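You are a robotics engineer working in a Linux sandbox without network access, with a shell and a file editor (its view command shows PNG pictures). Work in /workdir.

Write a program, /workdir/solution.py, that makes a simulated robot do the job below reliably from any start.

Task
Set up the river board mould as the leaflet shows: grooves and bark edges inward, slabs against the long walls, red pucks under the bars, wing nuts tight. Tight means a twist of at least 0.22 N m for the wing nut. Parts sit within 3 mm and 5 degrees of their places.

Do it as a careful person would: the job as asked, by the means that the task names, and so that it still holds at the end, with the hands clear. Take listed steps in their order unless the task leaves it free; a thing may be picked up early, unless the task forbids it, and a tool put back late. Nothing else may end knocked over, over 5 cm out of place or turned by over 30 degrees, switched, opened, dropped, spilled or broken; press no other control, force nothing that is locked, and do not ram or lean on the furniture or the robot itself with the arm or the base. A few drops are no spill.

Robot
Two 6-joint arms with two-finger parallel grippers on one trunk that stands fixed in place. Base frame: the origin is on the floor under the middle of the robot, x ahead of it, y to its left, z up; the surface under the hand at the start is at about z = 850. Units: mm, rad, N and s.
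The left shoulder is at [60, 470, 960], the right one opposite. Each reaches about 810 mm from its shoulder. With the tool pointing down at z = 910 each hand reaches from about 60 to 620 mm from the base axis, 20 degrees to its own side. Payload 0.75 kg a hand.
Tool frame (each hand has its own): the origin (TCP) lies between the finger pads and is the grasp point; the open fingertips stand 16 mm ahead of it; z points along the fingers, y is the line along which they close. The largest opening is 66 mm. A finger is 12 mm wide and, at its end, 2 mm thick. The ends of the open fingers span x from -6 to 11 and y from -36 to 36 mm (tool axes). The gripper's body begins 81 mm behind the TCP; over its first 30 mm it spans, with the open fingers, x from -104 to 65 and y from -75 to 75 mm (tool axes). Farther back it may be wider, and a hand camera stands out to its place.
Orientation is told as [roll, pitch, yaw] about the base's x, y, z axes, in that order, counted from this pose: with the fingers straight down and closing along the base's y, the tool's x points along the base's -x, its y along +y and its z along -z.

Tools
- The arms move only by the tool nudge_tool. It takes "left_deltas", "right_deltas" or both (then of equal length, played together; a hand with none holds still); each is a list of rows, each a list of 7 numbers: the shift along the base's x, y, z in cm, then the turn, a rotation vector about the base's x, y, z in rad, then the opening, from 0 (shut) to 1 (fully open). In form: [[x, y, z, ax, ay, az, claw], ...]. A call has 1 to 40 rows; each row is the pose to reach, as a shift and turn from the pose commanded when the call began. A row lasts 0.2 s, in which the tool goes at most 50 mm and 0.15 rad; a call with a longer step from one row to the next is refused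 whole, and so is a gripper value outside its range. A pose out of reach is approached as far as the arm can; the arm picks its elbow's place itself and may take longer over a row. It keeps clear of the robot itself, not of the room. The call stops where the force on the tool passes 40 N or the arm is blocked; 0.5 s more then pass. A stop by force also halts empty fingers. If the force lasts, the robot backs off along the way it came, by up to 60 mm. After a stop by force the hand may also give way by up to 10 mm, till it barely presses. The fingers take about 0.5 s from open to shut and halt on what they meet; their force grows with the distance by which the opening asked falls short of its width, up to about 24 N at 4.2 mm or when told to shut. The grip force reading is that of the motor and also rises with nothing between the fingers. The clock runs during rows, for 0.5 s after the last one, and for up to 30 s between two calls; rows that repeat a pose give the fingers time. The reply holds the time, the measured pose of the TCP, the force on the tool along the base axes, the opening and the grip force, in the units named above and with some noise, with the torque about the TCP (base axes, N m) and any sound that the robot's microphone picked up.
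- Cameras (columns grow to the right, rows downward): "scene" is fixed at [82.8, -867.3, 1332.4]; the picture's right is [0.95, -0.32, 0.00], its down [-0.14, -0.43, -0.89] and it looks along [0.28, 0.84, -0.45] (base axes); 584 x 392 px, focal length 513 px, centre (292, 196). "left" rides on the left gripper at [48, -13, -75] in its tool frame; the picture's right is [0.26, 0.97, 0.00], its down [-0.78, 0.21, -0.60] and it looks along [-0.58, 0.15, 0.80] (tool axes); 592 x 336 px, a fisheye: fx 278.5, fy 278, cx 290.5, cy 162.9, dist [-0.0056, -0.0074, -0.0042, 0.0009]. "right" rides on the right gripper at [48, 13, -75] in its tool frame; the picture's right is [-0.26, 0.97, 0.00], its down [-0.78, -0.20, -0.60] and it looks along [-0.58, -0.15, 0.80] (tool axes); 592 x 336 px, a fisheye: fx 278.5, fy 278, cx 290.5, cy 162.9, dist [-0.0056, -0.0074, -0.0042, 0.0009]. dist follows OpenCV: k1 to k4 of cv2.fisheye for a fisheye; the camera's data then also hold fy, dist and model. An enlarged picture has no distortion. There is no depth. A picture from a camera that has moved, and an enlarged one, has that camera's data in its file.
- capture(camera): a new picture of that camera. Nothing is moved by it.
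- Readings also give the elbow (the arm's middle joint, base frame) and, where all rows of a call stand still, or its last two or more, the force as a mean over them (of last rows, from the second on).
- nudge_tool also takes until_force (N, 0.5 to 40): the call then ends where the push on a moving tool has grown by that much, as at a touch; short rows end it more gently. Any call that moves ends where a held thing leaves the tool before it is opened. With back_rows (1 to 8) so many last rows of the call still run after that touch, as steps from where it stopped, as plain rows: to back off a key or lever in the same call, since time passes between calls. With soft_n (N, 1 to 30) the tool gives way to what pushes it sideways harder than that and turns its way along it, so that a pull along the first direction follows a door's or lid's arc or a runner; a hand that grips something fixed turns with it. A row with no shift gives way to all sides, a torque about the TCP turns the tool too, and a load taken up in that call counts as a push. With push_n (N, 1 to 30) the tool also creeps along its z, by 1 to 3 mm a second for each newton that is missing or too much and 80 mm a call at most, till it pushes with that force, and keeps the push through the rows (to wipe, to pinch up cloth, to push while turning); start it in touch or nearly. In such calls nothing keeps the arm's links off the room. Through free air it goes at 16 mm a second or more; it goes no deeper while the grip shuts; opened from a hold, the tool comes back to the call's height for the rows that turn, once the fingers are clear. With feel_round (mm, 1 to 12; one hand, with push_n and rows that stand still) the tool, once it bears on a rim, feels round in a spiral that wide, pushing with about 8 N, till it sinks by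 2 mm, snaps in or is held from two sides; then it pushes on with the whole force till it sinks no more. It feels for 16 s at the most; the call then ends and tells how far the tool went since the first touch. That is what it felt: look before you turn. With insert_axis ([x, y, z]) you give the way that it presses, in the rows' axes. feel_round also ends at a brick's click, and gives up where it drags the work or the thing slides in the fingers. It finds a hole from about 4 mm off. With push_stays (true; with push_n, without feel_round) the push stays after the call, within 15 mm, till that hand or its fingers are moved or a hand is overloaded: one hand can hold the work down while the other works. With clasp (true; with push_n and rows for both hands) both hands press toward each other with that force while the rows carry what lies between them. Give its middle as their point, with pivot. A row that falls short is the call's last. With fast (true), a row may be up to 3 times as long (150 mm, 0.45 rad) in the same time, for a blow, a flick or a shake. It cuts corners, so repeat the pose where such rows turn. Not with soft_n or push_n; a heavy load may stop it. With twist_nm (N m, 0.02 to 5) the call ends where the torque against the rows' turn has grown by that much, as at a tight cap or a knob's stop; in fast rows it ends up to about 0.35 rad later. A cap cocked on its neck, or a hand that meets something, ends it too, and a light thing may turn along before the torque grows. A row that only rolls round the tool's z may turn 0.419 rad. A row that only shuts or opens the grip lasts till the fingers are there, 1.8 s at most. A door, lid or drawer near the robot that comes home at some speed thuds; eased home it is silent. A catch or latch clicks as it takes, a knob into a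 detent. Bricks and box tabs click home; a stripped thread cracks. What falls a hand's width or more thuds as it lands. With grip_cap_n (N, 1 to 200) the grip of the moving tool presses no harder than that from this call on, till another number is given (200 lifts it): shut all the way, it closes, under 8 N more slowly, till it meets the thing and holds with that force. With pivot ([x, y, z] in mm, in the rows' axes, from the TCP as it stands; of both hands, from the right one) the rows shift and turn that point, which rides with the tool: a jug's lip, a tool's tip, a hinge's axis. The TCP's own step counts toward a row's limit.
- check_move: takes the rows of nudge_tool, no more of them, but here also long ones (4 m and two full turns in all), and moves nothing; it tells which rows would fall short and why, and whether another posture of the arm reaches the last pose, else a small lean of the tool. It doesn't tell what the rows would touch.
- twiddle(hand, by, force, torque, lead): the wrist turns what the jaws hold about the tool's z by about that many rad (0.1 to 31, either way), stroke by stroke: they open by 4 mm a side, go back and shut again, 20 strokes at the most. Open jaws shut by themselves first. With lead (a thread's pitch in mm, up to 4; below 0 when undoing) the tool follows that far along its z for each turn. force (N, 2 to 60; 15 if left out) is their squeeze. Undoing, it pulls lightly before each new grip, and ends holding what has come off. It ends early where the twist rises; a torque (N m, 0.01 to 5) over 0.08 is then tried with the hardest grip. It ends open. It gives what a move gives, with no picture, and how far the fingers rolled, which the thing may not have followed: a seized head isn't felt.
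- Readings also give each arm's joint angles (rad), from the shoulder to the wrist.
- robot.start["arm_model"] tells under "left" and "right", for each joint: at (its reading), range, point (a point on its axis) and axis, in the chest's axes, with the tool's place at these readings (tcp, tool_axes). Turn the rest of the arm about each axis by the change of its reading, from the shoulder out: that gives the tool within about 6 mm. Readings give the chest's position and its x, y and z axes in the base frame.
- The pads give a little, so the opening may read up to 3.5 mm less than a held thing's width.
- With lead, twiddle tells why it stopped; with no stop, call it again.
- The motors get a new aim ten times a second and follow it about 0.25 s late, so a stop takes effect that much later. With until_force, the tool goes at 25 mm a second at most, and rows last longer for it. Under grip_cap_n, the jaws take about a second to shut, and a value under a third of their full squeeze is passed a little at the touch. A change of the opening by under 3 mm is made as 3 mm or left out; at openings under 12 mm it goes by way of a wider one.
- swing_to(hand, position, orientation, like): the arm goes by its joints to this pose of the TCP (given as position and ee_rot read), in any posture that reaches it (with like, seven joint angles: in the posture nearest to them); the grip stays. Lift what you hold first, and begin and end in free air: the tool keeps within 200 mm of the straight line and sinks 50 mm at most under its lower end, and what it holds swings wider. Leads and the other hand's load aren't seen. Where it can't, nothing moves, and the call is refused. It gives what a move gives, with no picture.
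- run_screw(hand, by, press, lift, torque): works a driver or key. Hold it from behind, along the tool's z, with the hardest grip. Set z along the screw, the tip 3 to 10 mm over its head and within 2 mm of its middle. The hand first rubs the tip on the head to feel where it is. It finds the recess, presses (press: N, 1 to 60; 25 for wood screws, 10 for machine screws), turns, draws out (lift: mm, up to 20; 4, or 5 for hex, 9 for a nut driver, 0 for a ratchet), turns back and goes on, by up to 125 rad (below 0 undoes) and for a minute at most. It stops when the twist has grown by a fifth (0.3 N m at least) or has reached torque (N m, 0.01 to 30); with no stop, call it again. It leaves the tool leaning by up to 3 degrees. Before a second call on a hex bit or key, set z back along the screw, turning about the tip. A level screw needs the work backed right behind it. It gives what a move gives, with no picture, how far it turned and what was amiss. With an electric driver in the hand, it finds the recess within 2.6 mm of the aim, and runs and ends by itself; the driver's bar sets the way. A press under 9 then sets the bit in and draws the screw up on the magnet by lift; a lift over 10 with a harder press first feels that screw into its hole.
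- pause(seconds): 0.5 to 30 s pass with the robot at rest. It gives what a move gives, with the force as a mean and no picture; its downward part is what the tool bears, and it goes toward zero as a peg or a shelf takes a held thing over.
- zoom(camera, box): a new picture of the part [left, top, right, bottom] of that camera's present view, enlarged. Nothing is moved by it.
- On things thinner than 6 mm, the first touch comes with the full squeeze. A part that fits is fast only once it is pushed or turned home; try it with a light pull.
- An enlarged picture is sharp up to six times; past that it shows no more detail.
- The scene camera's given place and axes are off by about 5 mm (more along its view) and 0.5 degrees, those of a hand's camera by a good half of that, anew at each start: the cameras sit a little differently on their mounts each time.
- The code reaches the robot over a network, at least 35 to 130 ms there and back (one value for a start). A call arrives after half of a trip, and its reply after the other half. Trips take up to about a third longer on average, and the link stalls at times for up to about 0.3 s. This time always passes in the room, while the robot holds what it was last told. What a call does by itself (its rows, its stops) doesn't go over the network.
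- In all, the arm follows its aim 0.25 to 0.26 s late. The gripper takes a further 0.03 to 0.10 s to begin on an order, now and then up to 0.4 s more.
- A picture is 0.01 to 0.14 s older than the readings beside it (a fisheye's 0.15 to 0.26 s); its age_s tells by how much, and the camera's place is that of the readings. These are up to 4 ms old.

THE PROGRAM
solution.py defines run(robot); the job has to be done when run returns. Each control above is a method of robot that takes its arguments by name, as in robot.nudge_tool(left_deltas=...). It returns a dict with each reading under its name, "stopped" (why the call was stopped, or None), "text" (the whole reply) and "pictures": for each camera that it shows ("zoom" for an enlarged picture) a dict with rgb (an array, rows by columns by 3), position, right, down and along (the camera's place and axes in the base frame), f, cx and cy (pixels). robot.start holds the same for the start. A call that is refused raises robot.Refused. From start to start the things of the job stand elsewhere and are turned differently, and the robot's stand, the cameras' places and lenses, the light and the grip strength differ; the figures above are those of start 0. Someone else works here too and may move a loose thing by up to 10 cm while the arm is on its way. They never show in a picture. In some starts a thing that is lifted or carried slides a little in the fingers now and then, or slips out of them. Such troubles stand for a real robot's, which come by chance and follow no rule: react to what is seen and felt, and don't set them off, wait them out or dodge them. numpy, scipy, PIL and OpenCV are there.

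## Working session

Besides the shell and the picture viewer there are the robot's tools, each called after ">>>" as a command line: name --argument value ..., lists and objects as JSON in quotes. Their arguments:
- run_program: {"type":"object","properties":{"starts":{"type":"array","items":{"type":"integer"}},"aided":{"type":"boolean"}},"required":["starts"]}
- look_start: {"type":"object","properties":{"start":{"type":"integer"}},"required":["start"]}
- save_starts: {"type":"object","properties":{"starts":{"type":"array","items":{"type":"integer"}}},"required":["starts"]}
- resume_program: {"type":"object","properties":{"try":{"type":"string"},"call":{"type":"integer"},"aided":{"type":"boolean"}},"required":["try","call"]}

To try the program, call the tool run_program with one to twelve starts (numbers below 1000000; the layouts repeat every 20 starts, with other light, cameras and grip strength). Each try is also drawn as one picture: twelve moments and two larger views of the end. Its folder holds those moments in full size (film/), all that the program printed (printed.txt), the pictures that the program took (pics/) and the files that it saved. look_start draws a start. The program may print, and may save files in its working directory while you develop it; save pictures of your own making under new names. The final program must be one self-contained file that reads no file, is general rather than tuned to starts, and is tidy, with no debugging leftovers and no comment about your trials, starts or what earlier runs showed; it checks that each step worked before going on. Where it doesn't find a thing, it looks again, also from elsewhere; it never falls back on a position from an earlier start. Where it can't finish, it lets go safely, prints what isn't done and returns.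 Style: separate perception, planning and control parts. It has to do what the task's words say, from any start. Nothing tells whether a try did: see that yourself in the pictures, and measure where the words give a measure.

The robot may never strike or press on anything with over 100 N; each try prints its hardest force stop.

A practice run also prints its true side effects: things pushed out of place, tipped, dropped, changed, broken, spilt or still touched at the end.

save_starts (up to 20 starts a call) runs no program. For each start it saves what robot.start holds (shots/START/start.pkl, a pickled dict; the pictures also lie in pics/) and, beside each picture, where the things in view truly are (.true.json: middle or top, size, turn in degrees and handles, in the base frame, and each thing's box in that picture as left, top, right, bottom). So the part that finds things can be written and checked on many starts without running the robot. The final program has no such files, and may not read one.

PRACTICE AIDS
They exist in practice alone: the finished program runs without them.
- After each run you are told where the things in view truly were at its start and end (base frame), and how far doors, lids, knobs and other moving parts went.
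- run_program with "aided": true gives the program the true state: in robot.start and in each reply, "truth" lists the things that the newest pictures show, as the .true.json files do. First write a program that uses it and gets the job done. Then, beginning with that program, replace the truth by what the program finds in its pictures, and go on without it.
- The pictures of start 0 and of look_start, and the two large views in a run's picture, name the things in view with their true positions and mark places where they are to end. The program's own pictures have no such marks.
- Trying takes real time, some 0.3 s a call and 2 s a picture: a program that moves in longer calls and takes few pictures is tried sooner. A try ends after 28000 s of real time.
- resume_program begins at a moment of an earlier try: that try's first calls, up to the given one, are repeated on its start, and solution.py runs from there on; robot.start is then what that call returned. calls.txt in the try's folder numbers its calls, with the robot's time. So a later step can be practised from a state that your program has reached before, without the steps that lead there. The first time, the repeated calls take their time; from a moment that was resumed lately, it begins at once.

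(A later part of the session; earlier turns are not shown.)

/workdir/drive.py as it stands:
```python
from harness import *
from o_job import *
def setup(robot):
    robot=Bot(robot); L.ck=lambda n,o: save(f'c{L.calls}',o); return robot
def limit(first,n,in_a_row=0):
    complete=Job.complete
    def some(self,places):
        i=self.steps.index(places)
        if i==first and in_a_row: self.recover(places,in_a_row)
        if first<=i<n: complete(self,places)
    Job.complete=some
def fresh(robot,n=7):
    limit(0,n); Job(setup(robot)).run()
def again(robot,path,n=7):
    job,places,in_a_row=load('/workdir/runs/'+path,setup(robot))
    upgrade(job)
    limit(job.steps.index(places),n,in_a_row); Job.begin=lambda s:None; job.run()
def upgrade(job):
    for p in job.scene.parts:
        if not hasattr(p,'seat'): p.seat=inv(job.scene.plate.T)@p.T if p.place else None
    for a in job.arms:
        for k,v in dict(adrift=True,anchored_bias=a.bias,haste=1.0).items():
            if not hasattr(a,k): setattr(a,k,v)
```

```bash
cd /workdir; ./lg runs/037_start20 | grep "===\|!!!\|STOP\|CRASH\|no plan\|blocked\|SOUND\|FINAL\|mould\|stroke\|placed" | cut -c1-120 | head -120
```

```text
[586 0s] === move nut right place 0.4 [-0. 0. 6.5] lean 5
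[600 1113s] mould 0.88
[623 1142s] placed [-0.02 0.03 -0.01 -0. -0. 0.19]
[628 1152s] stroke False False 1.44 6.71
[631 1158s] stroke False False 3.14 6.15
[634 1166s] stroke False False 3.21 5.53
[637 1174s] stroke False False 3.13 5.06
[640 1182s] stroke False False 3.12 4.52
[643 1189s] stroke False False 3.19 4.19
[646 1196s] stroke False False 3.19 3.59
[650 1204s] stroke False False 3.24 2.97
[653 1211s] stroke False False 3.18 2.23
[656 1218s] stroke False False 3.15 1.77
[659 1225s] stroke False False 3.15 1.12
[662 1234s] stroke False False 3.18 0.48
[665 1244s] stroke False False 3.24 0.13
[667 1248s] STOPPED nudge_tool stopped in row 9 (right hand): the torque grew by the amount asked; the commanded pose is
[671 1252s] stroke True True 0.53 0.17
[673 1254s] === move nut right place 2.2 [-0. 0. 6.5] lean 10
[685 1276s] mould 0.84
[700 1294s] placed [-0.07 0. -0. 0. -0.01 0.2]
[707 1308s] stroke False False 3.82 6.27
[710 1315s] stroke False False 3.15 5.46
[714 1325s] stroke False False 3.15 4.87
[717 1334s] stroke False False 3.18 4.48
[721 1343s] stroke False False 3.2 4.19
[725 1352s] stroke False False 3.24 3.71
[728 1359s] stroke False False 3.14 3.17
[731 1366s] stroke False False 3.18 2.67
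[734 1373s] stroke False False 3.2 1.91
[737 1381s] stroke False False 3.14 1.41
[741 1392s] stroke False False 3.16 0.76
[744 1401s] stroke False False 3.14 0.02
[746 1406s] STOPPED nudge_tool stopped in row 11 (right hand): the held thing left the tool; the commanded pose is now t
[753 1412s] stroke True True 1.22 -0.05
[755 1415s] === move nut right stop 15.6 [-0. -0. 16.] lean 37
[777 1459s] placed [3.58 0.71 -0.01 -0. 0. 1.25]
[777 1459s] === move nut left place 0.4 [-0. -0. 6.5] lean 5
[790 1488s] mould 0.67
[801 1500s] placed [0.12 -0.16 0.04 0. 0.01 0.15]
[806 1516s] stroke False False 1.81 6.73
[809 1524s] stroke False False 3.11 6.29
[812 1531s] stroke False False 3.17 5.75
[815 1538s] stroke False False 3.17 5.3
[818 1546s] stroke False False 2.98 4.53
[822 1555s] stroke False False 3.27 3.72
[825 1562s] stroke False False 3.11 3.18
[828 1570s] stroke False False 3.12 2.43
[831 1577s] stroke False False 3.12 1.89
[834 1585s] stroke False False 3.19 1.33
[838 1596s] stroke False False 3.16 0.81
[841 1605s] stroke False False 3.15 0.12
[843 1610s] STOPPED nudge_tool stopped in row 17 (left hand): the torque grew by the amount asked; the commanded pose is
[847 1614s] stroke True True 2.03 0.0
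[849 1617s] === move nut right stop 16.3 [-0. 0. 16.] lean 43
[873 1657s] placed [-0.99 0.39 -0.02 -0.01 0. 0.16]
[873 1657s] === move nut left place 0.4 [-0. -0. 6.5] lean 5
[887 1694s] mould 0.94
[900 1709s] placed [0.3 -0.05 -0.02 0. 0.01 0.42]
[906 1733s] stroke False False 1.56 6.76
[909 1740s] stroke False False 3.15 6.39
[912 1747s] stroke False False 3.21 6.06
[916 1756s] stroke False False 3.28 5.54
[919 1762s] stroke False False 3.19 5.04
[923 1772s] stroke False False 3.27 4.38
[928 1782s] stroke False False 3.2 3.75
[932 1791s] stroke False False 3.18 3.2
[935 1798s] stroke False False 3.18 2.12
[938 1805s] stroke False False 3.19 1.59
[941 1811s] stroke False False 3.15 1.19
[944 1821s] stroke False False 3.16 0.51
[946 1827s] STOPPED nudge_tool stopped in row 24 (left hand): the torque grew by the amount asked; the commanded pose is
[951 1832s] stroke True True 3.47 0.0
[962 1862s] FINAL [] 
 FINAL LW [-0.18 -0.94 -0.24 0.13 -0.04 -0.02] 
 FINAL LW [-0.43 1. -0.03 0.03 0.03 0.05] 
 FINAL bar [-0.44 1.1 -0.07 0.02 -0. -0.06] 
 FINAL bar [0.49 0.66 -0.09 0.03 0. 0.2] 
 FINAL walnut [-0.16 -0.75 0.1 0.04 -0.07 0.18] 
 FINAL puck [-0.56 0.46 0.04 0.01 0. -0.] 
 FINAL puck [-1.55 -0.11 0.1 0. -0.01 0.] 
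 FINAL puck [-2.06 -0.51 0.04 -0. -0. -0.] 
 FINAL puck [0.33 -1.76 0.19 -0. 0.01 -0.] 
 FINAL EW [0.11 -0.4 0.03 -0.01 0.01 -0.06] 
 FINAL washer [-0.05 -0.17 0.21 -0. -0. 0.] 
 FINAL washer [0.18 0.14 -0.04 -0.01 -0. -0.] 
 FINAL washer [-0.35 0.01 -0.03 -0. -0.01 -0.] 
 FINAL washer [-0.12 -0.17 -0.07 0. -0.01 -0.] 
 FINAL nut [0.25 -0.07 0.41 0.01 0.04 0.] 
 FINAL nut [0.21 0.01 0.15 0.02 -0.01 0.] 
 FINAL nut [0.17 -0.03 0.03 -0.02 0.03 -0.] 
 FINAL nut [0.09 -0.16 0.25 0.03 0.01 0.] 
 FINAL EW [0.6 0.26 -0.23 0.03 0.03 -0.03] 
 FINAL ash [0.97 1.11 -0.16 -0.02 -0.04 0.12]
```

View /workdir/runs/037_start20/film.png

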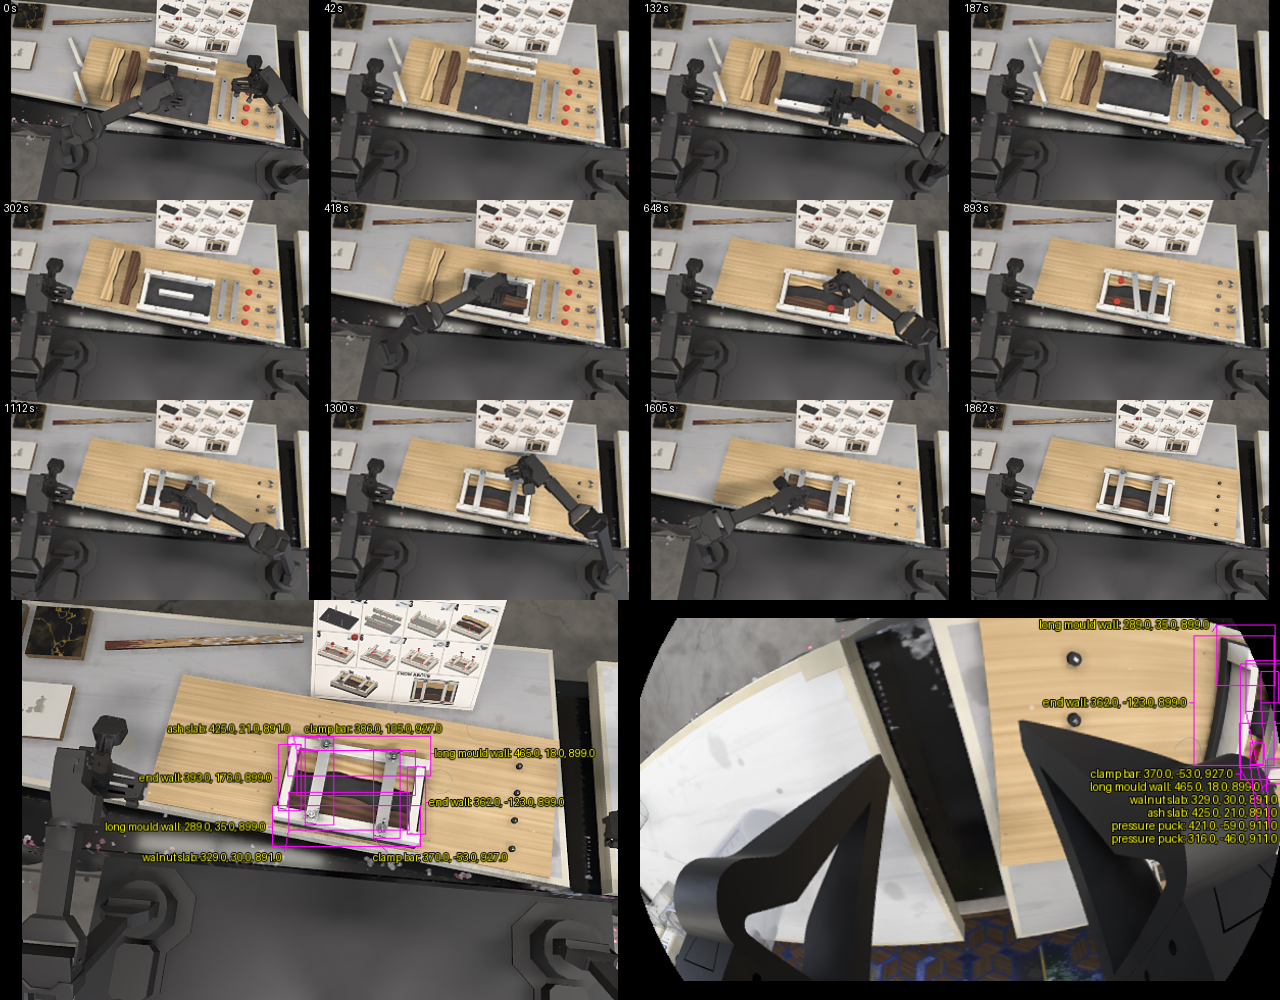

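```bash
cd /workdir && cat > solution.py <<'EOF'
import sys; sys.path.insert(0,"/workdir")
from drive import *
def run(robot): fresh(robot,7)
EOF
df -h /workdir | tail -1; du -sh runs | cut -f1; du -sh runs/037_start20; free -g | head -2
```

```text
/dev/vda        252G  4.6G   77G   6% /
3.0G
131M	runs/037_start20
               total        used        free      shared  buff/cache   available
Mem:               3           0           3           0           0           3
```

>>> run_program --starts '[41,42,44,45,47,48,50,51,59,43]'

```text
start 41: the program ran to its end; ended at 2150 s after 1051 calls; force stops 0; side effects: none; picture: runs/038_start41/film.png
truly, at the start (base frame, mm): long mould wall middle [577.0, 110.0, 882.0], turned -96.0 degrees; end wall middle [483.0, 527.0, 882.0], turned -96.0 degrees; clamp bar middle [440.0, -99.0, 870.0], turned -96.0 degrees; long mould wall middle [636.0, 104.0, 882.0], turned 84.0 degrees; end wall middle [568.0, 571.0, 882.0], turned -96.0 degrees; clamp bar middle [434.0, -159.0, 870.0], turned -96.0 degrees; walnut slab middle [505.0, 350.0, 874.0], turned 174.0 degrees; ash slab middle [515.0, 441.0, 874.0], turned 174.0 degrees; pressure puck middle [333.0, -209.0, 869.0], turned -96.0 degrees; wide washer middle [328.0, -261.0, 871.0], turned -96.0 degrees; pressure puck middle [403.0, -216.0, 869.0], turned -96.0 degrees; wide washer middle [397.0, -268.0, 871.0], turned -96.0 degrees; pressure puck middle [472.0, -223.0, 869.0], turned -96.0 degrees; wide washer middle [467.0, -275.0, 871.0], turned -96.0 degrees; pressure puck middle [577.0, -223.0, 869.0], turned -26.0 degrees; wing nut middle [321.0, -324.0, 872.0], turned -96.0 degrees
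truly, at the end (base frame, mm): long mould wall middle [339.0, 136.0, 899.0], turned -96.0 degrees; end wall middle [441.0, 277.0, 899.0], turned -96.0 degrees; clamp bar middle [434.0, 207.0, 927.0], turned 84.0 degrees; long mould wall middle [515.0, 118.0, 899.0], turned 84.0 degrees; end wall middle [412.0, -23.0, 899.0], turned -96.0 degrees; clamp bar middle [420.0, 48.0, 927.0], turned -96.0 degrees; walnut slab middle [379.0, 133.0, 891.0], turned -96.0 degrees; ash slab middle [474.0, 122.0, 891.0], turned 84.0 degrees; pressure puck middle [367.0, 52.0, 911.0], turned -102.0 degrees; wide washer middle [506.0, 38.0, 936.0], turned 130.0 degrees; pressure puck middle [474.0, 42.0, 911.0], turned 119.0 degrees; wide washer middle [331.0, 56.0, 936.0], turned 40.0 degrees; pressure puck middle [381.0, 211.0, 911.0], turned -58.0 degrees; wide washer middle [522.0, 197.0, 936.0], turned -170.0 degrees; pressure puck middle [488.0, 200.0, 911.0], turned -93.0 degrees; wide washer middle [348.0, 214.0, 936.0], turned -68.0 degrees
Stopped: no wing nut was found
Not done: a wing nut is not in its place.

start 42: the program ran to its end; ended at 2268 s after 1164 calls; force stops 0; side effects: none; picture: runs/038_start42/film.png
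truly, at the start (base frame, mm): long mould wall middle [577.0, -40.0, 882.0], turned -96.0 degrees; end wall middle [483.0, 377.0, 882.0], turned -96.0 degrees; clamp bar middle [440.0, -249.0, 870.0], turned -96.0 degrees; long mould wall middle [636.0, -46.0, 882.0], turned 84.0 degrees; end wall middle [568.0, 421.0, 882.0], turned -96.0 degrees; clamp bar middle [434.0, -309.0, 870.0], turned -96.0 degrees; walnut slab middle [505.0, 200.0, 874.0], turned 174.0 degrees; ash slab middle [515.0, 291.0, 874.0], turned 174.0 degrees; pressure puck middle [333.0, -359.0, 869.0], turned -96.0 degrees; wide washer middle [328.0, -411.0, 871.0], turned -96.0 degrees; pressure puck middle [403.0, -366.0, 869.0], turned -96.0 degrees; wide washer middle [397.0, -418.0, 871.0], turned -96.0 degrees; pressure puck middle [507.0, -366.0, 869.0], turned -17.0 degrees; wide washer middle [467.0, -425.0, 871.0], turned -96.0 degrees; pressure puck middle [573.0, -386.0, 869.0], turned -176.0 degrees; wide washer middle [537.0, -433.0, 871.0], turned -96.0 degrees
truly, at the end (base frame, mm): long mould wall middle [341.0, -14.0, 899.0], turned -96.0 degrees; end wall middle [445.0, 126.0, 899.0], turned -96.0 degrees; clamp bar middle [420.0, -104.0, 927.0], turned -96.0 degrees; long mould wall middle [516.0, -33.0, 899.0], turned 84.0 degrees; end wall middle [412.0, -173.0, 899.0], turned -96.0 degrees; clamp bar middle [437.0, 56.0, 927.0], turned -96.0 degrees; walnut slab middle [381.0, -17.0, 891.0], turned -96.0 degrees; ash slab middle [476.0, -27.0, 891.0], turned 84.0 degrees; pressure puck middle [367.0, -96.0, 911.0], turned 48.0 degrees; wide washer middle [507.0, -113.0, 936.0], turned 5.0 degrees; pressure puck middle [473.0, -110.0, 911.0], turned 76.0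 degrees; wide washer middle [333.0, -95.0, 936.0], turned -2.0 degrees; pressure puck middle [384.0, 64.0, 911.0], turned -71.0 degrees; wide washer middle [350.0, 64.0, 936.0], turned 28.0 degrees; pressure puck middle [490.0, 50.0, 911.0], turned -123.0 degrees; wide washer middle [524.0, 46.0, 936.0], turned -22.0 degrees
The mould is set up.

start 44: the program ran to its end; ended at 2160 s after 1118 calls; force stops 0; side effects: none; picture: runs/038_start44/film.png
truly, at the start (base frame, mm): long mould wall middle [527.0, 10.0, 882.0], turned -96.0 degrees; end wall middle [429.0, 420.0, 882.0], turned 97.0 degrees; clamp bar middle [390.0, -199.0, 870.0], turned -96.0 degrees; long mould wall middle [586.0, 4.0, 882.0], turned 84.0 degrees; end wall middle [578.0, 549.0, 860.0], turned 111.0 degrees; clamp bar middle [384.0, -259.0, 870.0], turned -96.0 degrees; walnut slab middle [455.0, 250.0, 874.0], turned 174.0 degrees; ash slab middle [465.0, 341.0, 874.0], turned 174.0 degrees; pressure puck middle [283.0, -309.0, 869.0], turned -96.0 degrees; wide washer middle [278.0, -361.0, 871.0], turned -96.0 degrees; pressure puck middle [353.0, -316.0, 869.0], turned -96.0 degrees; wide washer middle [347.0, -368.0, 871.0], turned -96.0 degrees; pressure puck middle [432.0, -326.0, 869.0], turned 169.0 degrees; wide washer middle [417.0, -375.0, 871.0], turned -96.0 degrees; pressure puck middle [529.0, -353.0, 869.0], turned 47.0 degrees; wide washer middle [487.0, -383.0, 871.0], turned -96.0 degrees
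truly, at the end (base frame, mm): long mould wall middle [289.0, 34.0, 899.0], turned -96.0 degrees; end wall middle [393.0, 175.0, 899.0], turned 85.0 degrees; clamp bar middle [370.0, -53.0, 927.0], turned 84.0 degrees; long mould wall middle [465.0, 18.0, 899.0], turned 84.0 degrees; end wall middle [362.0, -124.0, 899.0], turned 85.0 degrees; clamp bar middle [386.0, 104.0, 927.0], turned -96.0 degrees; walnut slab middle [331.0, 28.0, 891.0], turned -95.0 degrees; ash slab middle [425.0, 20.0, 891.0], turned 84.0 degrees; pressure puck middle [318.0, -51.0, 911.0], turned 109.0 degrees; wide washer middle [456.0, -63.0, 936.0], turned 101.0 degrees; pressure puck middle [422.0, -59.0, 911.0], turned 78.0 degrees; wide washer middle [283.0, -45.0, 936.0], turned 92.0 degrees; pressure puck middle [438.0, 100.0, 911.0], turned 45.0 degrees; wide washer middle [299.0, 114.0, 936.0], turned 156.0 degrees; pressure puck middle [333.0, 109.0, 911.0], turned 27.0 degrees; wing nut middle [456.0, -63.0, 947.0], turned -10.0 degrees
The mould is set up.

start 45: the program ran to its end; ended at 2338 s after 1146 calls; force stops 0; side effects: none; picture: runs/038_start45/film.png
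truly, at the start (base frame, mm): long mould wall middle [577.0, 60.0, 882.0], turned -96.0 degrees; end wall middle [483.0, 477.0, 882.0], turned -96.0 degrees; clamp bar middle [440.0, -149.0, 870.0], turned -96.0 degrees; long mould wall middle [636.0, 54.0, 882.0], turned 84.0 degrees; end wall middle [583.0, 543.0, 882.0], turned -73.0 degrees; clamp bar middle [434.0, -209.0, 870.0], turned -96.0 degrees; walnut slab middle [505.0, 300.0, 874.0], turned 174.0 degrees; ash slab middle [515.0, 391.0, 874.0], turned 174.0 degrees; pressure puck middle [333.0, -259.0, 869.0], turned -96.0 degrees; wide washer middle [328.0, -311.0, 871.0], turned -96.0 degrees; pressure puck middle [403.0, -266.0, 869.0], turned -96.0 degrees; wide washer middle [397.0, -319.0, 871.0], turned -96.0 degrees; pressure puck middle [472.0, -273.0, 869.0], turned -96.0 degrees; wide washer middle [467.0, -326.0, 871.0], turned -96.0 degrees; pressure puck middle [568.0, -359.0, 869.0], turned 144.0 degrees; wide washer middle [537.0, -333.0, 871.0], turned -96.0 degrees
truly, at the end (base frame, mm): long mould wall middle [339.0, 87.0, 899.0], turned -96.0 degrees; end wall middle [444.0, 228.0, 899.0], turned 84.0 degrees; clamp bar middle [420.0, -2.0, 927.0], turned -96.0 degrees; long mould wall middle [515.0, 69.0, 899.0], turned 84.0 degrees; end wall middle [411.0, -71.0, 899.0], turned -96.0 degrees; clamp bar middle [436.0, 158.0, 927.0], turned -96.0 degrees; walnut slab middle [379.0, 85.0, 891.0], turned -96.0 degrees; ash slab middle [474.0, 72.0, 891.0], turned 84.0 degrees; pressure puck middle [472.0, -8.0, 911.0], turned 25.0 degrees; wide washer middle [506.0, -11.0, 936.0], turned 57.0 degrees; pressure puck middle [365.0, 3.0, 911.0], turned -9.0 degrees; wide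 washer middle [332.0, 8.0, 936.0], turned 81.0 degrees; pressure puck middle [488.0, 152.0, 911.0], turned 135.0 degrees; wide washer middle [522.0, 148.0, 936.0], turned 151.0 degrees; pressure puck middle [382.0, 162.0, 911.0], turned -161.0 degrees; wide washer middle [349.0, 166.0, 936.0], turned -16.0 degrees
The mould is set up.

start 47: the program ran to its end; ended at 2503 s after 1326 calls; force stops 0; side effects: none; picture: runs/038_start47/film.png
truly, at the start (base frame, mm): long mould wall middle [577.0, -40.0, 882.0], turned -96.0 degrees; end wall middle [483.0, 377.0, 882.0], turned -96.0 degrees; clamp bar middle [440.0, -249.0, 870.0], turned -96.0 degrees; long mould wall middle [622.0, -30.0, 882.0], turned 89.0 degrees; end wall middle [591.0, 509.0, 870.0], turned -115.0 degrees; clamp bar middle [434.0, -309.0, 870.0], turned -96.0 degrees; walnut slab middle [505.0, 200.0, 874.0], turned 174.0 degrees; ash slab middle [515.0, 291.0, 874.0], turned 174.0 degrees; pressure puck middle [333.0, -359.0, 869.0], turned -96.0 degrees; wide washer middle [328.0, -411.0, 871.0], turned -96.0 degrees; pressure puck middle [403.0, -366.0, 869.0], turned -96.0 degrees; wide washer middle [397.0, -419.0, 871.0], turned -96.0 degrees; pressure puck middle [489.0, -386.0, 869.0], turned 83.0 degrees; wide washer middle [467.0, -426.0, 871.0], turned -96.0 degrees; pressure puck middle [565.0, -385.0, 869.0], turned 56.0 degrees; wide washer middle [537.0, -433.0, 871.0], turned -96.0 degrees
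truly, at the end (base frame, mm): long mould wall middle [340.0, -16.0, 899.0], turned -96.0 degrees; end wall middle [442.0, 125.0, 899.0], turned 84.0 degrees; clamp bar middle [420.0, -104.0, 927.0], turned 84.0 degrees; long mould wall middle [516.0, -34.0, 899.0], turned 84.0 degrees; end wall middle [411.0, -175.0, 899.0], turned 84.0 degrees; clamp bar middle [437.0, 54.0, 927.0], turned -96.0 degrees; walnut slab middle [380.0, -21.0, 891.0], turned -96.0 degrees; ash slab middle [475.0, -29.0, 891.0], turned 84.0 degrees; pressure puck middle [367.0, -98.0, 911.0], turned 82.0 degrees; wide washer middle [506.0, -113.0, 936.0], turned 5.0 degrees; pressure puck middle [473.0, -109.0, 911.0], turned -17.0 degrees; wide washer middle [332.0, -95.0, 936.0], turned 122.0 degrees; pressure puck middle [383.0, 61.0, 911.0], turned -143.0 degrees; wide washer middle [349.0, 64.0, 936.0], turned -3.0 degrees; pressure puck middle [489.0, 50.0, 911.0], turned 125.0 degrees; wide washer middle [523.0, 46.0, 936.0], turned -24.0 degrees
The mould is set up.

start 48: the program ran to its end; ended at 1568 s after 708 calls; force stops 0; side effects: none; picture: runs/038_start48/film.png
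truly, at the start (base frame, mm): long mould wall middle [577.0, 60.0, 882.0], turned -96.0 degrees; end wall middle [417.0, 480.0, 882.0], turned 82.0 degrees; clamp bar middle [440.0, -149.0, 870.0], turned -96.0 degrees; long mould wall middle [636.0, 54.0, 882.0], turned 84.0 degrees; end wall middle [564.0, 553.0, 882.0], turned 82.0 degrees; clamp bar middle [434.0, -209.0, 870.0], turned -96.0 degrees; walnut slab middle [505.0, 300.0, 874.0], turned 174.0 degrees; ash slab middle [515.0, 391.0, 874.0], turned 174.0 degrees; pressure puck middle [333.0, -259.0, 869.0], turned -96.0 degrees; wide washer middle [328.0, -311.0, 871.0], turned -96.0 degrees; pressure puck middle [403.0, -266.0, 869.0], turned -96.0 degrees; wide washer middle [397.0, -318.0, 871.0], turned -96.0 degrees; pressure puck middle [472.0, -273.0, 869.0], turned -96.0 degrees; wide washer middle [467.0, -325.0, 871.0], turned -96.0 degrees; pressure puck middle [587.0, -253.0, 869.0], turned -71.0 degrees; wide washer middle [537.0, -333.0, 871.0], turned -96.0 degrees
truly, at the end (base frame, mm): 
Stopped: attempt to get argmin of an empty sequence
Not done: a washer is not in its place; a wing nut is not in its place.

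start 50: the program ran to its end; ended at 2358 s after 1057 calls; force stops 0; side effects: none; picture: runs/038_start50/film.png
truly, at the start (base frame, mm): long mould wall middle [577.0, 10.0, 882.0], turned -96.0 degrees; end wall middle [483.0, 427.0, 882.0], turned -96.0 degrees; clamp bar middle [440.0, -199.0, 870.0], turned -96.0 degrees; long mould wall middle [636.0, 4.0, 882.0], turned 84.0 degrees; end wall middle [598.0, 559.0, 877.0], turned 22.0 degrees; clamp bar middle [434.0, -259.0, 870.0], turned -96.0 degrees; walnut slab middle [505.0, 250.0, 874.0], turned 174.0 degrees; ash slab middle [515.0, 341.0, 874.0], turned 174.0 degrees; pressure puck middle [333.0, -309.0, 869.0], turned -96.0 degrees; wide washer middle [328.0, -361.0, 871.0], turned -96.0 degrees; pressure puck middle [403.0, -316.0, 869.0], turned -96.0 degrees; wide washer middle [397.0, -368.0, 871.0], turned -96.0 degrees; pressure puck middle [472.0, -323.0, 869.0], turned -96.0 degrees; wide washer middle [467.0, -375.0, 871.0], turned -96.0 degrees; pressure puck middle [565.0, -344.0, 869.0], turned 29.0 degrees; wide washer middle [537.0, -383.0, 871.0], turned -96.0 degrees
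truly, at the end (base frame, mm): long mould wall middle [339.0, 36.0, 899.0], turned -96.0 degrees; end wall middle [443.0, 176.0, 899.0], turned 84.0 degrees; clamp bar middle [420.0, -53.0, 927.0], turned -96.0 degrees; long mould wall middle [515.0, 17.0, 899.0], turned 84.0 degrees; end wall middle [411.0, -123.0, 899.0], turned 84.0 degrees; clamp bar middle [436.0, 106.0, 927.0], turned 85.0 degrees; walnut slab middle [379.0, 33.0, 891.0], turned -96.0 degrees; ash slab middle [475.0, 20.0, 891.0], turned 84.0 degrees; pressure puck middle [473.0, -59.0, 911.0], turned -58.0 degrees; wide washer middle [506.0, -62.0, 936.0], turned 0.0 degrees; pressure puck middle [366.0, -48.0, 911.0], turned 36.0 degrees; wide washer middle [332.0, -44.0, 936.0], turned -47.0 degrees; pressure puck middle [489.0, 99.0, 911.0], turned 116.0 degrees; wide washer middle [348.0, 114.0, 936.0], turned 36.0 degrees; pressure puck middle [381.0, 112.0, 911.0], turned 142.0 degrees; wide washer middle [523.0, 97.0, 936.0], turned -57.0 degrees
Not done: a walnut slab is not in its place.

start 51: the program ran to its end; ended at 548 s after 187 calls; force stops 0; side effects: none; picture: runs/038_start51/film.png
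truly, at the start (base frame, mm): long mould wall middle [577.0, 10.0, 882.0], turned -96.0 degrees; end wall middle [483.0, 427.0, 882.0], turned -96.0 degrees; clamp bar middle [440.0, -199.0, 870.0], turned -96.0 degrees; long mould wall middle [636.0, 4.0, 882.0], turned 84.0 degrees; end wall middle [581.0, 541.0, 870.0], turned 94.0 degrees; clamp bar middle [434.0, -259.0, 870.0], turned -96.0 degrees; walnut slab middle [505.0, 250.0, 874.0], turned 174.0 degrees; ash slab middle [515.0, 341.0, 874.0], turned 174.0 degrees; pressure puck middle [333.0, -309.0, 869.0], turned -96.0 degrees; wide washer middle [328.0, -361.0, 871.0], turned -96.0 degrees; pressure puck middle [403.0, -316.0, 869.0], turned -96.0 degrees; wide washer middle [397.0, -369.0, 871.0], turned -96.0 degrees; pressure puck middle [440.0, -319.0, 869.0], turned 114.0 degrees; wide washer middle [467.0, -376.0, 871.0], turned -96.0 degrees; pressure puck middle [601.0, -373.0, 869.0], turned -35.0 degrees; wide washer middle [537.0, -383.0, 871.0], turned -96.0 degrees
truly, at the end (base frame, mm): long mould wall middle [340.0, 34.0, 899.0], turned -96.0 degrees; end wall middle [483.0, 427.0, 882.0], turned -96.0 degrees; clamp bar middle [440.0, -199.0, 870.0], turned -96.0 degrees; long mould wall middle [660.0, 5.0, 882.0], turned 85.0 degrees; end wall middle [581.0, 541.0, 870.0], turned 94.0 degrees; clamp bar middle [434.0, -259.0, 870.0], turned -96.0 degrees; walnut slab middle [505.0, 250.0, 874.0], turned 174.0 degrees; ash slab middle [515.0, 341.0, 874.0], turned 174.0 degrees; pressure puck middle [333.0, -309.0, 869.0], turned -96.0 degrees; wide washer middle [328.0, -361.0, 871.0], turned -96.0 degrees; pressure puck middle [403.0, -316.0, 869.0], turned -96.0 degrees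; wide washer middle [397.0, -368.0, 871.0], turned -96.0 degrees; pressure puck middle [440.0, -319.0, 869.0], turned 114.0 degrees; wide washer middle [467.0, -376.0, 871.0], turned -96.0 degrees; pressure puck middle [601.0, -373.0, 869.0], turned -35.0 degrees; wide washer middle [537.0, -383.0, 871.0], turned -96.0 degrees
Stopped: a long wall would not go in place
Not done: a ash slab is not in its place; a bar is not in its place; a end wall is not in its place; a long wall is not in its place; a puck is not in its place; a walnut slab is not in its place; a washer is not in its place; a wing nut is not in its place.

start 59: the program ran to its end; ended at 2523 s after 1251 calls; force stops 0; side effects: none; picture: runs/038_start59/film.png
truly, at the start (base frame, mm): long mould wall middle [577.0, -40.0, 882.0], turned -96.0 degrees; end wall middle [483.0, 377.0, 882.0], turned -96.0 degrees; clamp bar middle [440.0, -249.0, 870.0], turned -96.0 degrees; long mould wall middle [636.0, -46.0, 882.0], turned 84.0 degrees; end wall middle [561.0, 485.0, 870.0], turned 83.0 degrees; clamp bar middle [434.0, -309.0, 870.0], turned -96.0 degrees; walnut slab middle [505.0, 200.0, 874.0], turned 174.0 degrees; ash slab middle [515.0, 291.0, 874.0], turned 174.0 degrees; pressure puck middle [333.0, -359.0, 869.0], turned -96.0 degrees; wide washer middle [328.0, -411.0, 871.0], turned -96.0 degrees; pressure puck middle [403.0, -366.0, 869.0], turned -96.0 degrees; wide washer middle [397.0, -418.0, 871.0], turned -96.0 degrees; pressure puck middle [472.0, -373.0, 869.0], turned -96.0 degrees; wide washer middle [467.0, -425.0, 871.0], turned -96.0 degrees; pressure puck middle [582.0, -447.0, 869.0], turned 29.0 degrees; wide washer middle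 [537.0, -433.0, 871.0], turned -96.0 degrees
truly, at the end (base frame, mm): long mould wall middle [339.0, -15.0, 899.0], turned -96.0 degrees; end wall middle [444.0, 125.0, 899.0], turned 84.0 degrees; clamp bar middle [437.0, 57.0, 927.0], turned 84.0 degrees; long mould wall middle [515.0, -33.0, 899.0], turned 84.0 degrees; end wall middle [411.0, -174.0, 899.0], turned -96.0 degrees; clamp bar middle [420.0, -103.0, 927.0], turned -96.0 degrees; walnut slab middle [383.0, -21.0, 891.0], turned -96.0 degrees; ash slab middle [475.0, -27.0, 891.0], turned 84.0 degrees; pressure puck middle [472.0, -108.0, 911.0], turned 22.0 degrees; wide washer middle [506.0, -112.0, 936.0], turned 116.0 degrees; pressure puck middle [366.0, -97.0, 911.0], turned -134.0 degrees; wide washer middle [332.0, -94.0, 936.0], turned -114.0 degrees; pressure puck middle [490.0, 50.0, 911.0], turned -30.0 degrees; wide washer middle [349.0, 65.0, 936.0], turned -141.0 degrees; pressure puck middle [382.0, 63.0, 911.0], turned 177.0 degrees; wide washer middle [523.0, 47.0, 936.0], turned 114.0 degrees
The mould is set up.

start 43: the program ran to its end; ended at 1962 s after 1038 calls; force stops 0; side effects: none; picture: runs/038_start43/film.png
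truly, at the start (base frame, mm): long mould wall middle [527.0, 10.0, 882.0], turned -96.0 degrees; end wall middle [433.0, 427.0, 882.0], turned -96.0 degrees; clamp bar middle [390.0, -199.0, 870.0], turned -96.0 degrees; long mould wall middle [586.0, 4.0, 882.0], turned 84.0 degrees; end wall middle [553.0, 543.0, 877.0], turned 45.0 degrees; clamp bar middle [384.0, -259.0, 870.0], turned -96.0 degrees; walnut slab middle [455.0, 250.0, 874.0], turned 174.0 degrees; ash slab middle [465.0, 341.0, 874.0], turned 174.0 degrees; pressure puck middle [283.0, -309.0, 869.0], turned -96.0 degrees; wide washer middle [278.0, -361.0, 871.0], turned -96.0 degrees; pressure puck middle [353.0, -316.0, 869.0], turned -96.0 degrees; wide washer middle [347.0, -368.0, 871.0], turned -96.0 degrees; pressure puck middle [436.0, -331.0, 869.0], turned 6.0 degrees; wide washer middle [417.0, -376.0, 871.0], turned -96.0 degrees; pressure puck middle [518.0, -349.0, 869.0], turned 44.0 degrees; wide washer middle [487.0, -383.0, 871.0], turned -96.0 degrees
truly, at the end (base frame, mm): long mould wall middle [289.0, 35.0, 899.0], turned -96.0 degrees; end wall middle [393.0, 176.0, 899.0], turned -96.0 degrees; clamp bar middle [370.0, -53.0, 927.0], turned -96.0 degrees; long mould wall middle [465.0, 18.0, 899.0], turned 84.0 degrees; end wall middle [361.0, -123.0, 899.0], turned -96.0 degrees; clamp bar middle [384.0, 106.0, 927.0], turned -96.0 degrees; walnut slab middle [329.0, 32.0, 891.0], turned -96.0 degrees; ash slab middle [424.0, 20.0, 891.0], turned 84.0 degrees; pressure puck middle [422.0, -59.0, 911.0], turned 94.0 degrees; wide washer middle [456.0, -63.0, 936.0], turned 63.0 degrees; pressure puck middle [317.0, -48.0, 911.0], turned -115.0 degrees; wide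 washer middle [282.0, -45.0, 936.0], turned -101.0 degrees; pressure puck middle [438.0, 100.0, 911.0], turned -121.0 degrees; wide washer middle [298.0, 114.0, 936.0], turned 34.0 degrees; pressure puck middle [332.0, 111.0, 911.0], turned 83.0 degrees; wide washer middle [472.0, 97.0, 936.0], turned 1.0 degrees
The mould is set up.
```

```bash
cd /workdir; for s in 41 42 43 44 45 47 48 50 51 59; do echo "== $s"; ./lg runs/038_start$s | grep "!!!\|STOP\|CRASH\|no plan\|blocked\|SOUND" | grep -v "torque grew" | cut -c1-110 | head -14; done
```

```text
== 41
[143 279s] !!! SETBACK lost a EW
[560 1031s] !!! SETBACK lost a washer
[597 1096s] !!! SETBACK lost a washer
[768 1461s] STOPPED nudge_tool stopped in row 12 (left hand): the held thing left the tool; the commanded pose
[809 1549s] STOPPED nudge_tool stopped in row 13 (left hand): the held thing left the tool; the commanded pose
[825 1577s] !!! SETBACK the grip does not suit the place
[828 1580s] !!! SETBACK the grip does not suit the place
[831 1583s] !!! SETBACK the grip does not suit the place
[1044 2111s] CRASH Traceback (most recent call last):
== 42
[109 229s] !!! SETBACK lost a EW
[174 344s] !!! SETBACK lost a EW
[221 453s] !!! SETBACK lost a walnut
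[302 632s] !!! SETBACK the grip does not suit the place
[602 1151s] !!! SETBACK found no way in
[785 1486s] !!! SETBACK found no way in
[982 1882s] !!! SETBACK the grip does not suit the place
[985 1885s] !!! SETBACK the grip does not suit the place
[988 1888s] !!! SETBACK the grip does not suit the place
[1007 1926s] !!! SETBACK the grip does not suit the place
[1010 1929s] !!! SETBACK the grip does not suit the place
[1013 1932s] !!! SETBACK the grip does not suit the place
[1015 1935s] STOPPED nudge_tool stopped in row 4 (right hand): the held thing left the tool; the commanded pos
[1015 1935s] !!! SETBACK stopped in row 4 (right hand): the held thing left the tool; the commanded pose is no
== 43
[162 315s] !!! SETBACK lost a EW
[355 669s] !!! SETBACK lost a puck
[595 1066s] !!! SETBACK found no way in
== 44
[175 326s] !!! SETBACK found no way in
[246 456s] !!! SETBACK lost a EW
[264 504s] !!! SETBACK lost a EW
[670 1253s] !!! SETBACK found no way in
[734 1371s] !!! SETBACK lost a washer
== 45
[67 169s] !!! SETBACK lost a LW
[83 207s] STOPPED nudge_tool stopped in row 10 (left hand): the arm was blocked; the commanded pose is now the
[83 207s] !!! SETBACK stopped in row 10 (left hand): the arm was blocked; the commanded pose is now the measur
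[88 214s] STOPPED nudge_tool stopped in row 8 (left hand): the arm was blocked; the commanded pose is now the 
[88 214s] !!! SETBACK stopped in row 8 (left hand): the arm was blocked; the commanded pose is now the measure
[677 1328s] !!! SETBACK found no way in
[834 1651s] STOPPED nudge_tool stopped in row 9 (right hand): the held thing left the tool; the commanded pose
[871 1734s] STOPPED nudge_tool stopped in row 8 (right hand): the held thing left the tool; the commanded pose
[1004 2014s] !!! SETBACK the grip does not suit the place
[1007 2017s] !!! SETBACK the grip does not suit the place
[1010 2020s] !!! SETBACK the grip does not suit the place
[1038 2079s] !!! SETBACK the grip does not suit the place
== 47
[132 263s] !!! SETBACK found no way in
[288 540s] !!! SETBACK the part does not go down
[643 1192s] !!! SETBACK the grip does not suit the place
[669 1231s] STOPPED nudge_tool stopped in row 7 (left hand): the held thing left the tool; the commanded pose 
[669 1231s] !!! SETBACK stopped in row 7 (left hand): the held thing left the tool; the commanded pose is now 
[1118 2078s] STOPPED nudge_tool stopped in row 12 (right hand): the held thing left the tool; the commanded po
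[1240 2332s] STOPPED nudge_tool stopped in row 11 (left hand): the held thing left the tool; the commanded pos
[1284 2433s] STOPPED nudge_tool stopped in row 10 (left hand): the held thing left the tool; the commanded pos
== 48
[45 123s] !!! SETBACK lost a LW
[59 163s] blocked
[59 163s] !!! SETBACK lost a LW
[76 218s] STOPPED nudge_tool stopped in row 10 (right hand): the arm was blocked; the commanded pose is now th
[76 218s] !!! SETBACK stopped in row 10 (right hand): the arm was blocked; the commanded pose is now the measu
[99 250s] !!! SETBACK the part does not go down
[120 278s] !!! SETBACK the part does not go down
[145 352s] STOPPED nudge_tool stopped in row 9 (right hand): the arm was blocked; the commanded pose is now th
[145 352s] !!! SETBACK stopped in row 9 (right hand): the arm was blocked; the commanded pose is now the measu
[150 359s] STOPPED nudge_tool stopped in row 9 (right hand): the arm was blocked; the commanded pose is now th
[150 359s] !!! SETBACK stopped in row 9 (right hand): the arm was blocked; the commanded pose is now the measu
[646 1384s] !!! SETBACK found no way in
[677 1466s] STOPPED nudge_tool stopped in row 19 (right hand): the held thing left the tool; the commanded pos
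[677 1466s] SOUND heard: thud, thud, thud
== 50
[76 179s] STOPPED nudge_tool stopped in row 11 (right hand): the arm was blocked; the commanded pose is now th
[76 179s] !!! SETBACK stopped in row 11 (right hand): the arm was blocked; the commanded pose is now the measu
[81 185s] STOPPED nudge_tool stopped in row 9 (right hand): the arm was blocked; the commanded pose is now the
[81 185s] !!! SETBACK stopped in row 9 (right hand): the arm was blocked; the commanded pose is now the measur
[86 192s] STOPPED nudge_tool stopped in row 11 (right hand): the arm was blocked; the commanded pose is now th
[86 192s] !!! SETBACK stopped in row 11 (right hand): the arm was blocked; the commanded pose is now the measu
[110 270s] STOPPED nudge_tool stopped in row 9 (right hand): the arm was blocked; the commanded pose is now th
[110 270s] !!! SETBACK stopped in row 9 (right hand): the arm was blocked; the commanded pose is now the measu
[115 277s] STOPPED nudge_tool stopped in row 10 (right hand): the arm was blocked; the commanded pose is now t
[115 277s] !!! SETBACK stopped in row 10 (right hand): the arm was blocked; the commanded pose is now the meas
[296 641s] !!! SETBACK lost a walnut
== 51
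[78 178s] STOPPED nudge_tool stopped in row 11 (right hand): the arm was blocked; the commanded pose is now th
[78 178s] !!! SETBACK stopped in row 11 (right hand): the arm was blocked; the commanded pose is now the measu
[83 185s] STOPPED nudge_tool stopped in row 10 (right hand): the arm was blocked; the commanded pose is now th
[83 185s] !!! SETBACK stopped in row 10 (right hand): the arm was blocked; the commanded pose is now the measu
[88 192s] STOPPED nudge_tool stopped in row 10 (right hand): the arm was blocked; the commanded pose is now th
[88 192s] !!! SETBACK stopped in row 10 (right hand): the arm was blocked; the commanded pose is now the measu
[110 264s] !!! SETBACK lost a LW
[117 288s] no plan
[117 288s] !!! SETBACK lost a LW
[123 311s] no plan
[123 311s] !!! SETBACK lost a LW
[129 334s] no plan
[129 334s] !!! SETBACK lost a LW
[135 356s] no plan
== 59
[81 182s] STOPPED nudge_tool stopped in row 9 (right hand): the arm was blocked; the commanded pose is now the
[81 182s] !!! SETBACK stopped in row 9 (right hand): the arm was blocked; the commanded pose is now the measur
[179 354s] !!! SETBACK lost a EW
[290 578s] !!! SETBACK lost a walnut
[307 625s] !!! SETBACK the grip does not suit the place
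[346 698s] !!! SETBACK lost a ash
[485 927s] !!! SETBACK lost a puck
[552 1061s] !!! SETBACK found no way in
[803 1505s] !!! SETBACK found no way in
[831 1564s] STOPPED nudge_tool stopped in row 31 (right hand): the held thing left the tool; the commanded pos
[831 1564s] !!! SETBACK stopped in row 31 (right hand): the held thing left the tool; the commanded pose is no
[1206 2420s] STOPPED nudge_tool stopped in row 13 (left hand): the held thing left the tool; the commanded pos
[1213 2427s] !!! SETBACK lost a nut
```

```bash
cd /workdir && W=170 ./lr 038_start51 67 112 "learn\| fit \|seek" | head -70; cat rc; ./rc 038_start51 70 80
```

```text
[70 164s] saw LW 0.7 [-0.24 -0.4 0.01 -0.02 -0.02 -0.28]
[70 164s] placed [0.19 -0.34 0.01 0.02 -0.02 -0.15]
[70 164s] CK c70 call 70
[70 164s] === move LW right stop 19.6 [-45. -0. 28.] lean 46
[72 169s] saw LW 0.77 [-0.06 -0.19 -0.01 0. 0. 0.04]
[72 169s] home 0 [-0.57 0.15 -8.14] 0.2
[73 171s] home 1 [-0.39 -1.44 -1.43] 0.3
[74 172s] home 0 [-0.56 0.06 -2.15] 0.0
[75 173s] shut 25.2 25.0 skew 24.0
[77 175s] saw LW 0.69 [1.32 -0.32 -0.82 -3.06 -2.49 -1.18]
[77 175s] release cost 1.2522793315177227
[78 178s] STOPPED nudge_tool stopped in row 11 (right hand): the arm was blocked; the commanded pose is now the measured one
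[78 178s] !!! SETBACK stopped in row 11 (right hand): the arm was blocked; the commanded pose is now the measured one
[78 178s] CK c78 call 78
[81 181s] saw LW 0.71 [-0.58 1.85 2.15 2.95 -0.39 1.02]
[81 181s] release cost 1.0597149386026097
[83 185s] STOPPED nudge_tool stopped in row 10 (right hand): the arm was blocked; the commanded pose is now the measured one
[83 185s] !!! SETBACK stopped in row 10 (right hand): the arm was blocked; the commanded pose is now the measured one
[83 185s] CK c83 call 83
[86 188s] saw LW 0.7 [-0.17 -1.11 -0.1 -0.33 0.03 0.03]
[86 188s] release cost 1.0784801064927343
[88 192s] STOPPED nudge_tool stopped in row 10 (right hand): the arm was blocked; the commanded pose is now the measured one
[88 192s] !!! SETBACK stopped in row 10 (right hand): the arm was blocked; the commanded pose is now the measured one
[88 192s] CK c88 call 88
[93 207s] home 0 [-1.08 1.01 -10.87] 1.0
[94 208s] home 1 [1.11 -0.11 -8.81] 0.7
[103 236s] refind [0.85]
[103 236s] found LW [656.95 -2.31 862.] 83.51011747178492 [0. 0. 1.]
[103 236s] CK c103 call 103
[103 236s] === move LW right stop 23.8 [-60. 0. 28.] lean 46
[106 257s] saw LW 0.82 [-0.11 -0.35 0.01 -0. 0. 0.03]
[106 257s] home 0 [0.01 0.99 -19.02] 0.9
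[107 259s] home 1 [0.67 0.06 1.86] 0.5
[108 262s] home 0 [-0.76 -0.31 -2.48] 0.3
[109 263s] shut 28.1 25.0 skew 24.0
[110 264s] !!! SETBACK lost a LW
[110 264s] CK c110 call 110
#!/bin/bash
awk -v a=$2 -v b=$3 '$1>=a && $1<=b {printf "%d %s cmd %.2f %.2f %.2f %.2f %.2f %.2f | ang %.2f %.2f %.2f %.2f %.2f %.2f | bias %.0f %.0f %.0f %.0f %.0f %.0f | F %.0f %.0f %.0f\n",$1,$3,$4,$5,$6,$7,$8,$9,$10,$11,$12,$13,$14,$15,$16*1000,$17*1000,$18*1000,$19*1000,$20*1000,$21*1000,$22,$23,$24}' runs/$1/rec.txt
71 1 cmd 0.55 -0.44 0.52 0.48 0.78 1.79 | ang 0.55 -0.42 0.52 0.48 0.78 1.79 | bias -1 5 0 3 2 -1 | F 1 -0 2
73 1 cmd 0.55 -0.44 0.55 0.49 0.75 1.77 | ang 0.55 -0.42 0.54 0.48 0.75 1.78 | bias 1 1 3 1 0 0 | F 5 3 1
74 1 cmd 0.55 -0.43 0.57 0.51 0.73 1.75 | ang 0.55 -0.41 0.56 0.50 0.73 1.75 | bias -1 0 6 4 0 -3 | F 4 2 1
75 1 cmd 0.55 -0.43 0.57 0.51 0.73 1.75 | ang 0.55 -0.41 0.56 0.51 0.73 1.75 | bias -0 -0 8 4 -1 -3 | F 5 3 4
76 1 cmd 0.55 -0.48 0.52 0.48 0.77 1.79 | ang 0.55 -0.41 0.52 0.48 0.78 1.78 | bias -0 -0 8 4 -1 -3 | F 14 8 -4
79 1 cmd 0.57 -0.48 0.48 0.45 0.91 1.91 | ang 0.58 -0.42 0.48 0.44 0.92 1.91 | bias -0 -5 9 2 -1 -1 | F 3 2 -2
80 1 cmd 0.58 -0.49 0.42 0.42 0.97 1.94 | ang 0.58 -0.43 0.42 0.41 0.98 1.94 | bias -0 -5 9 2 -1 -1 | F -8 -5 -5
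```

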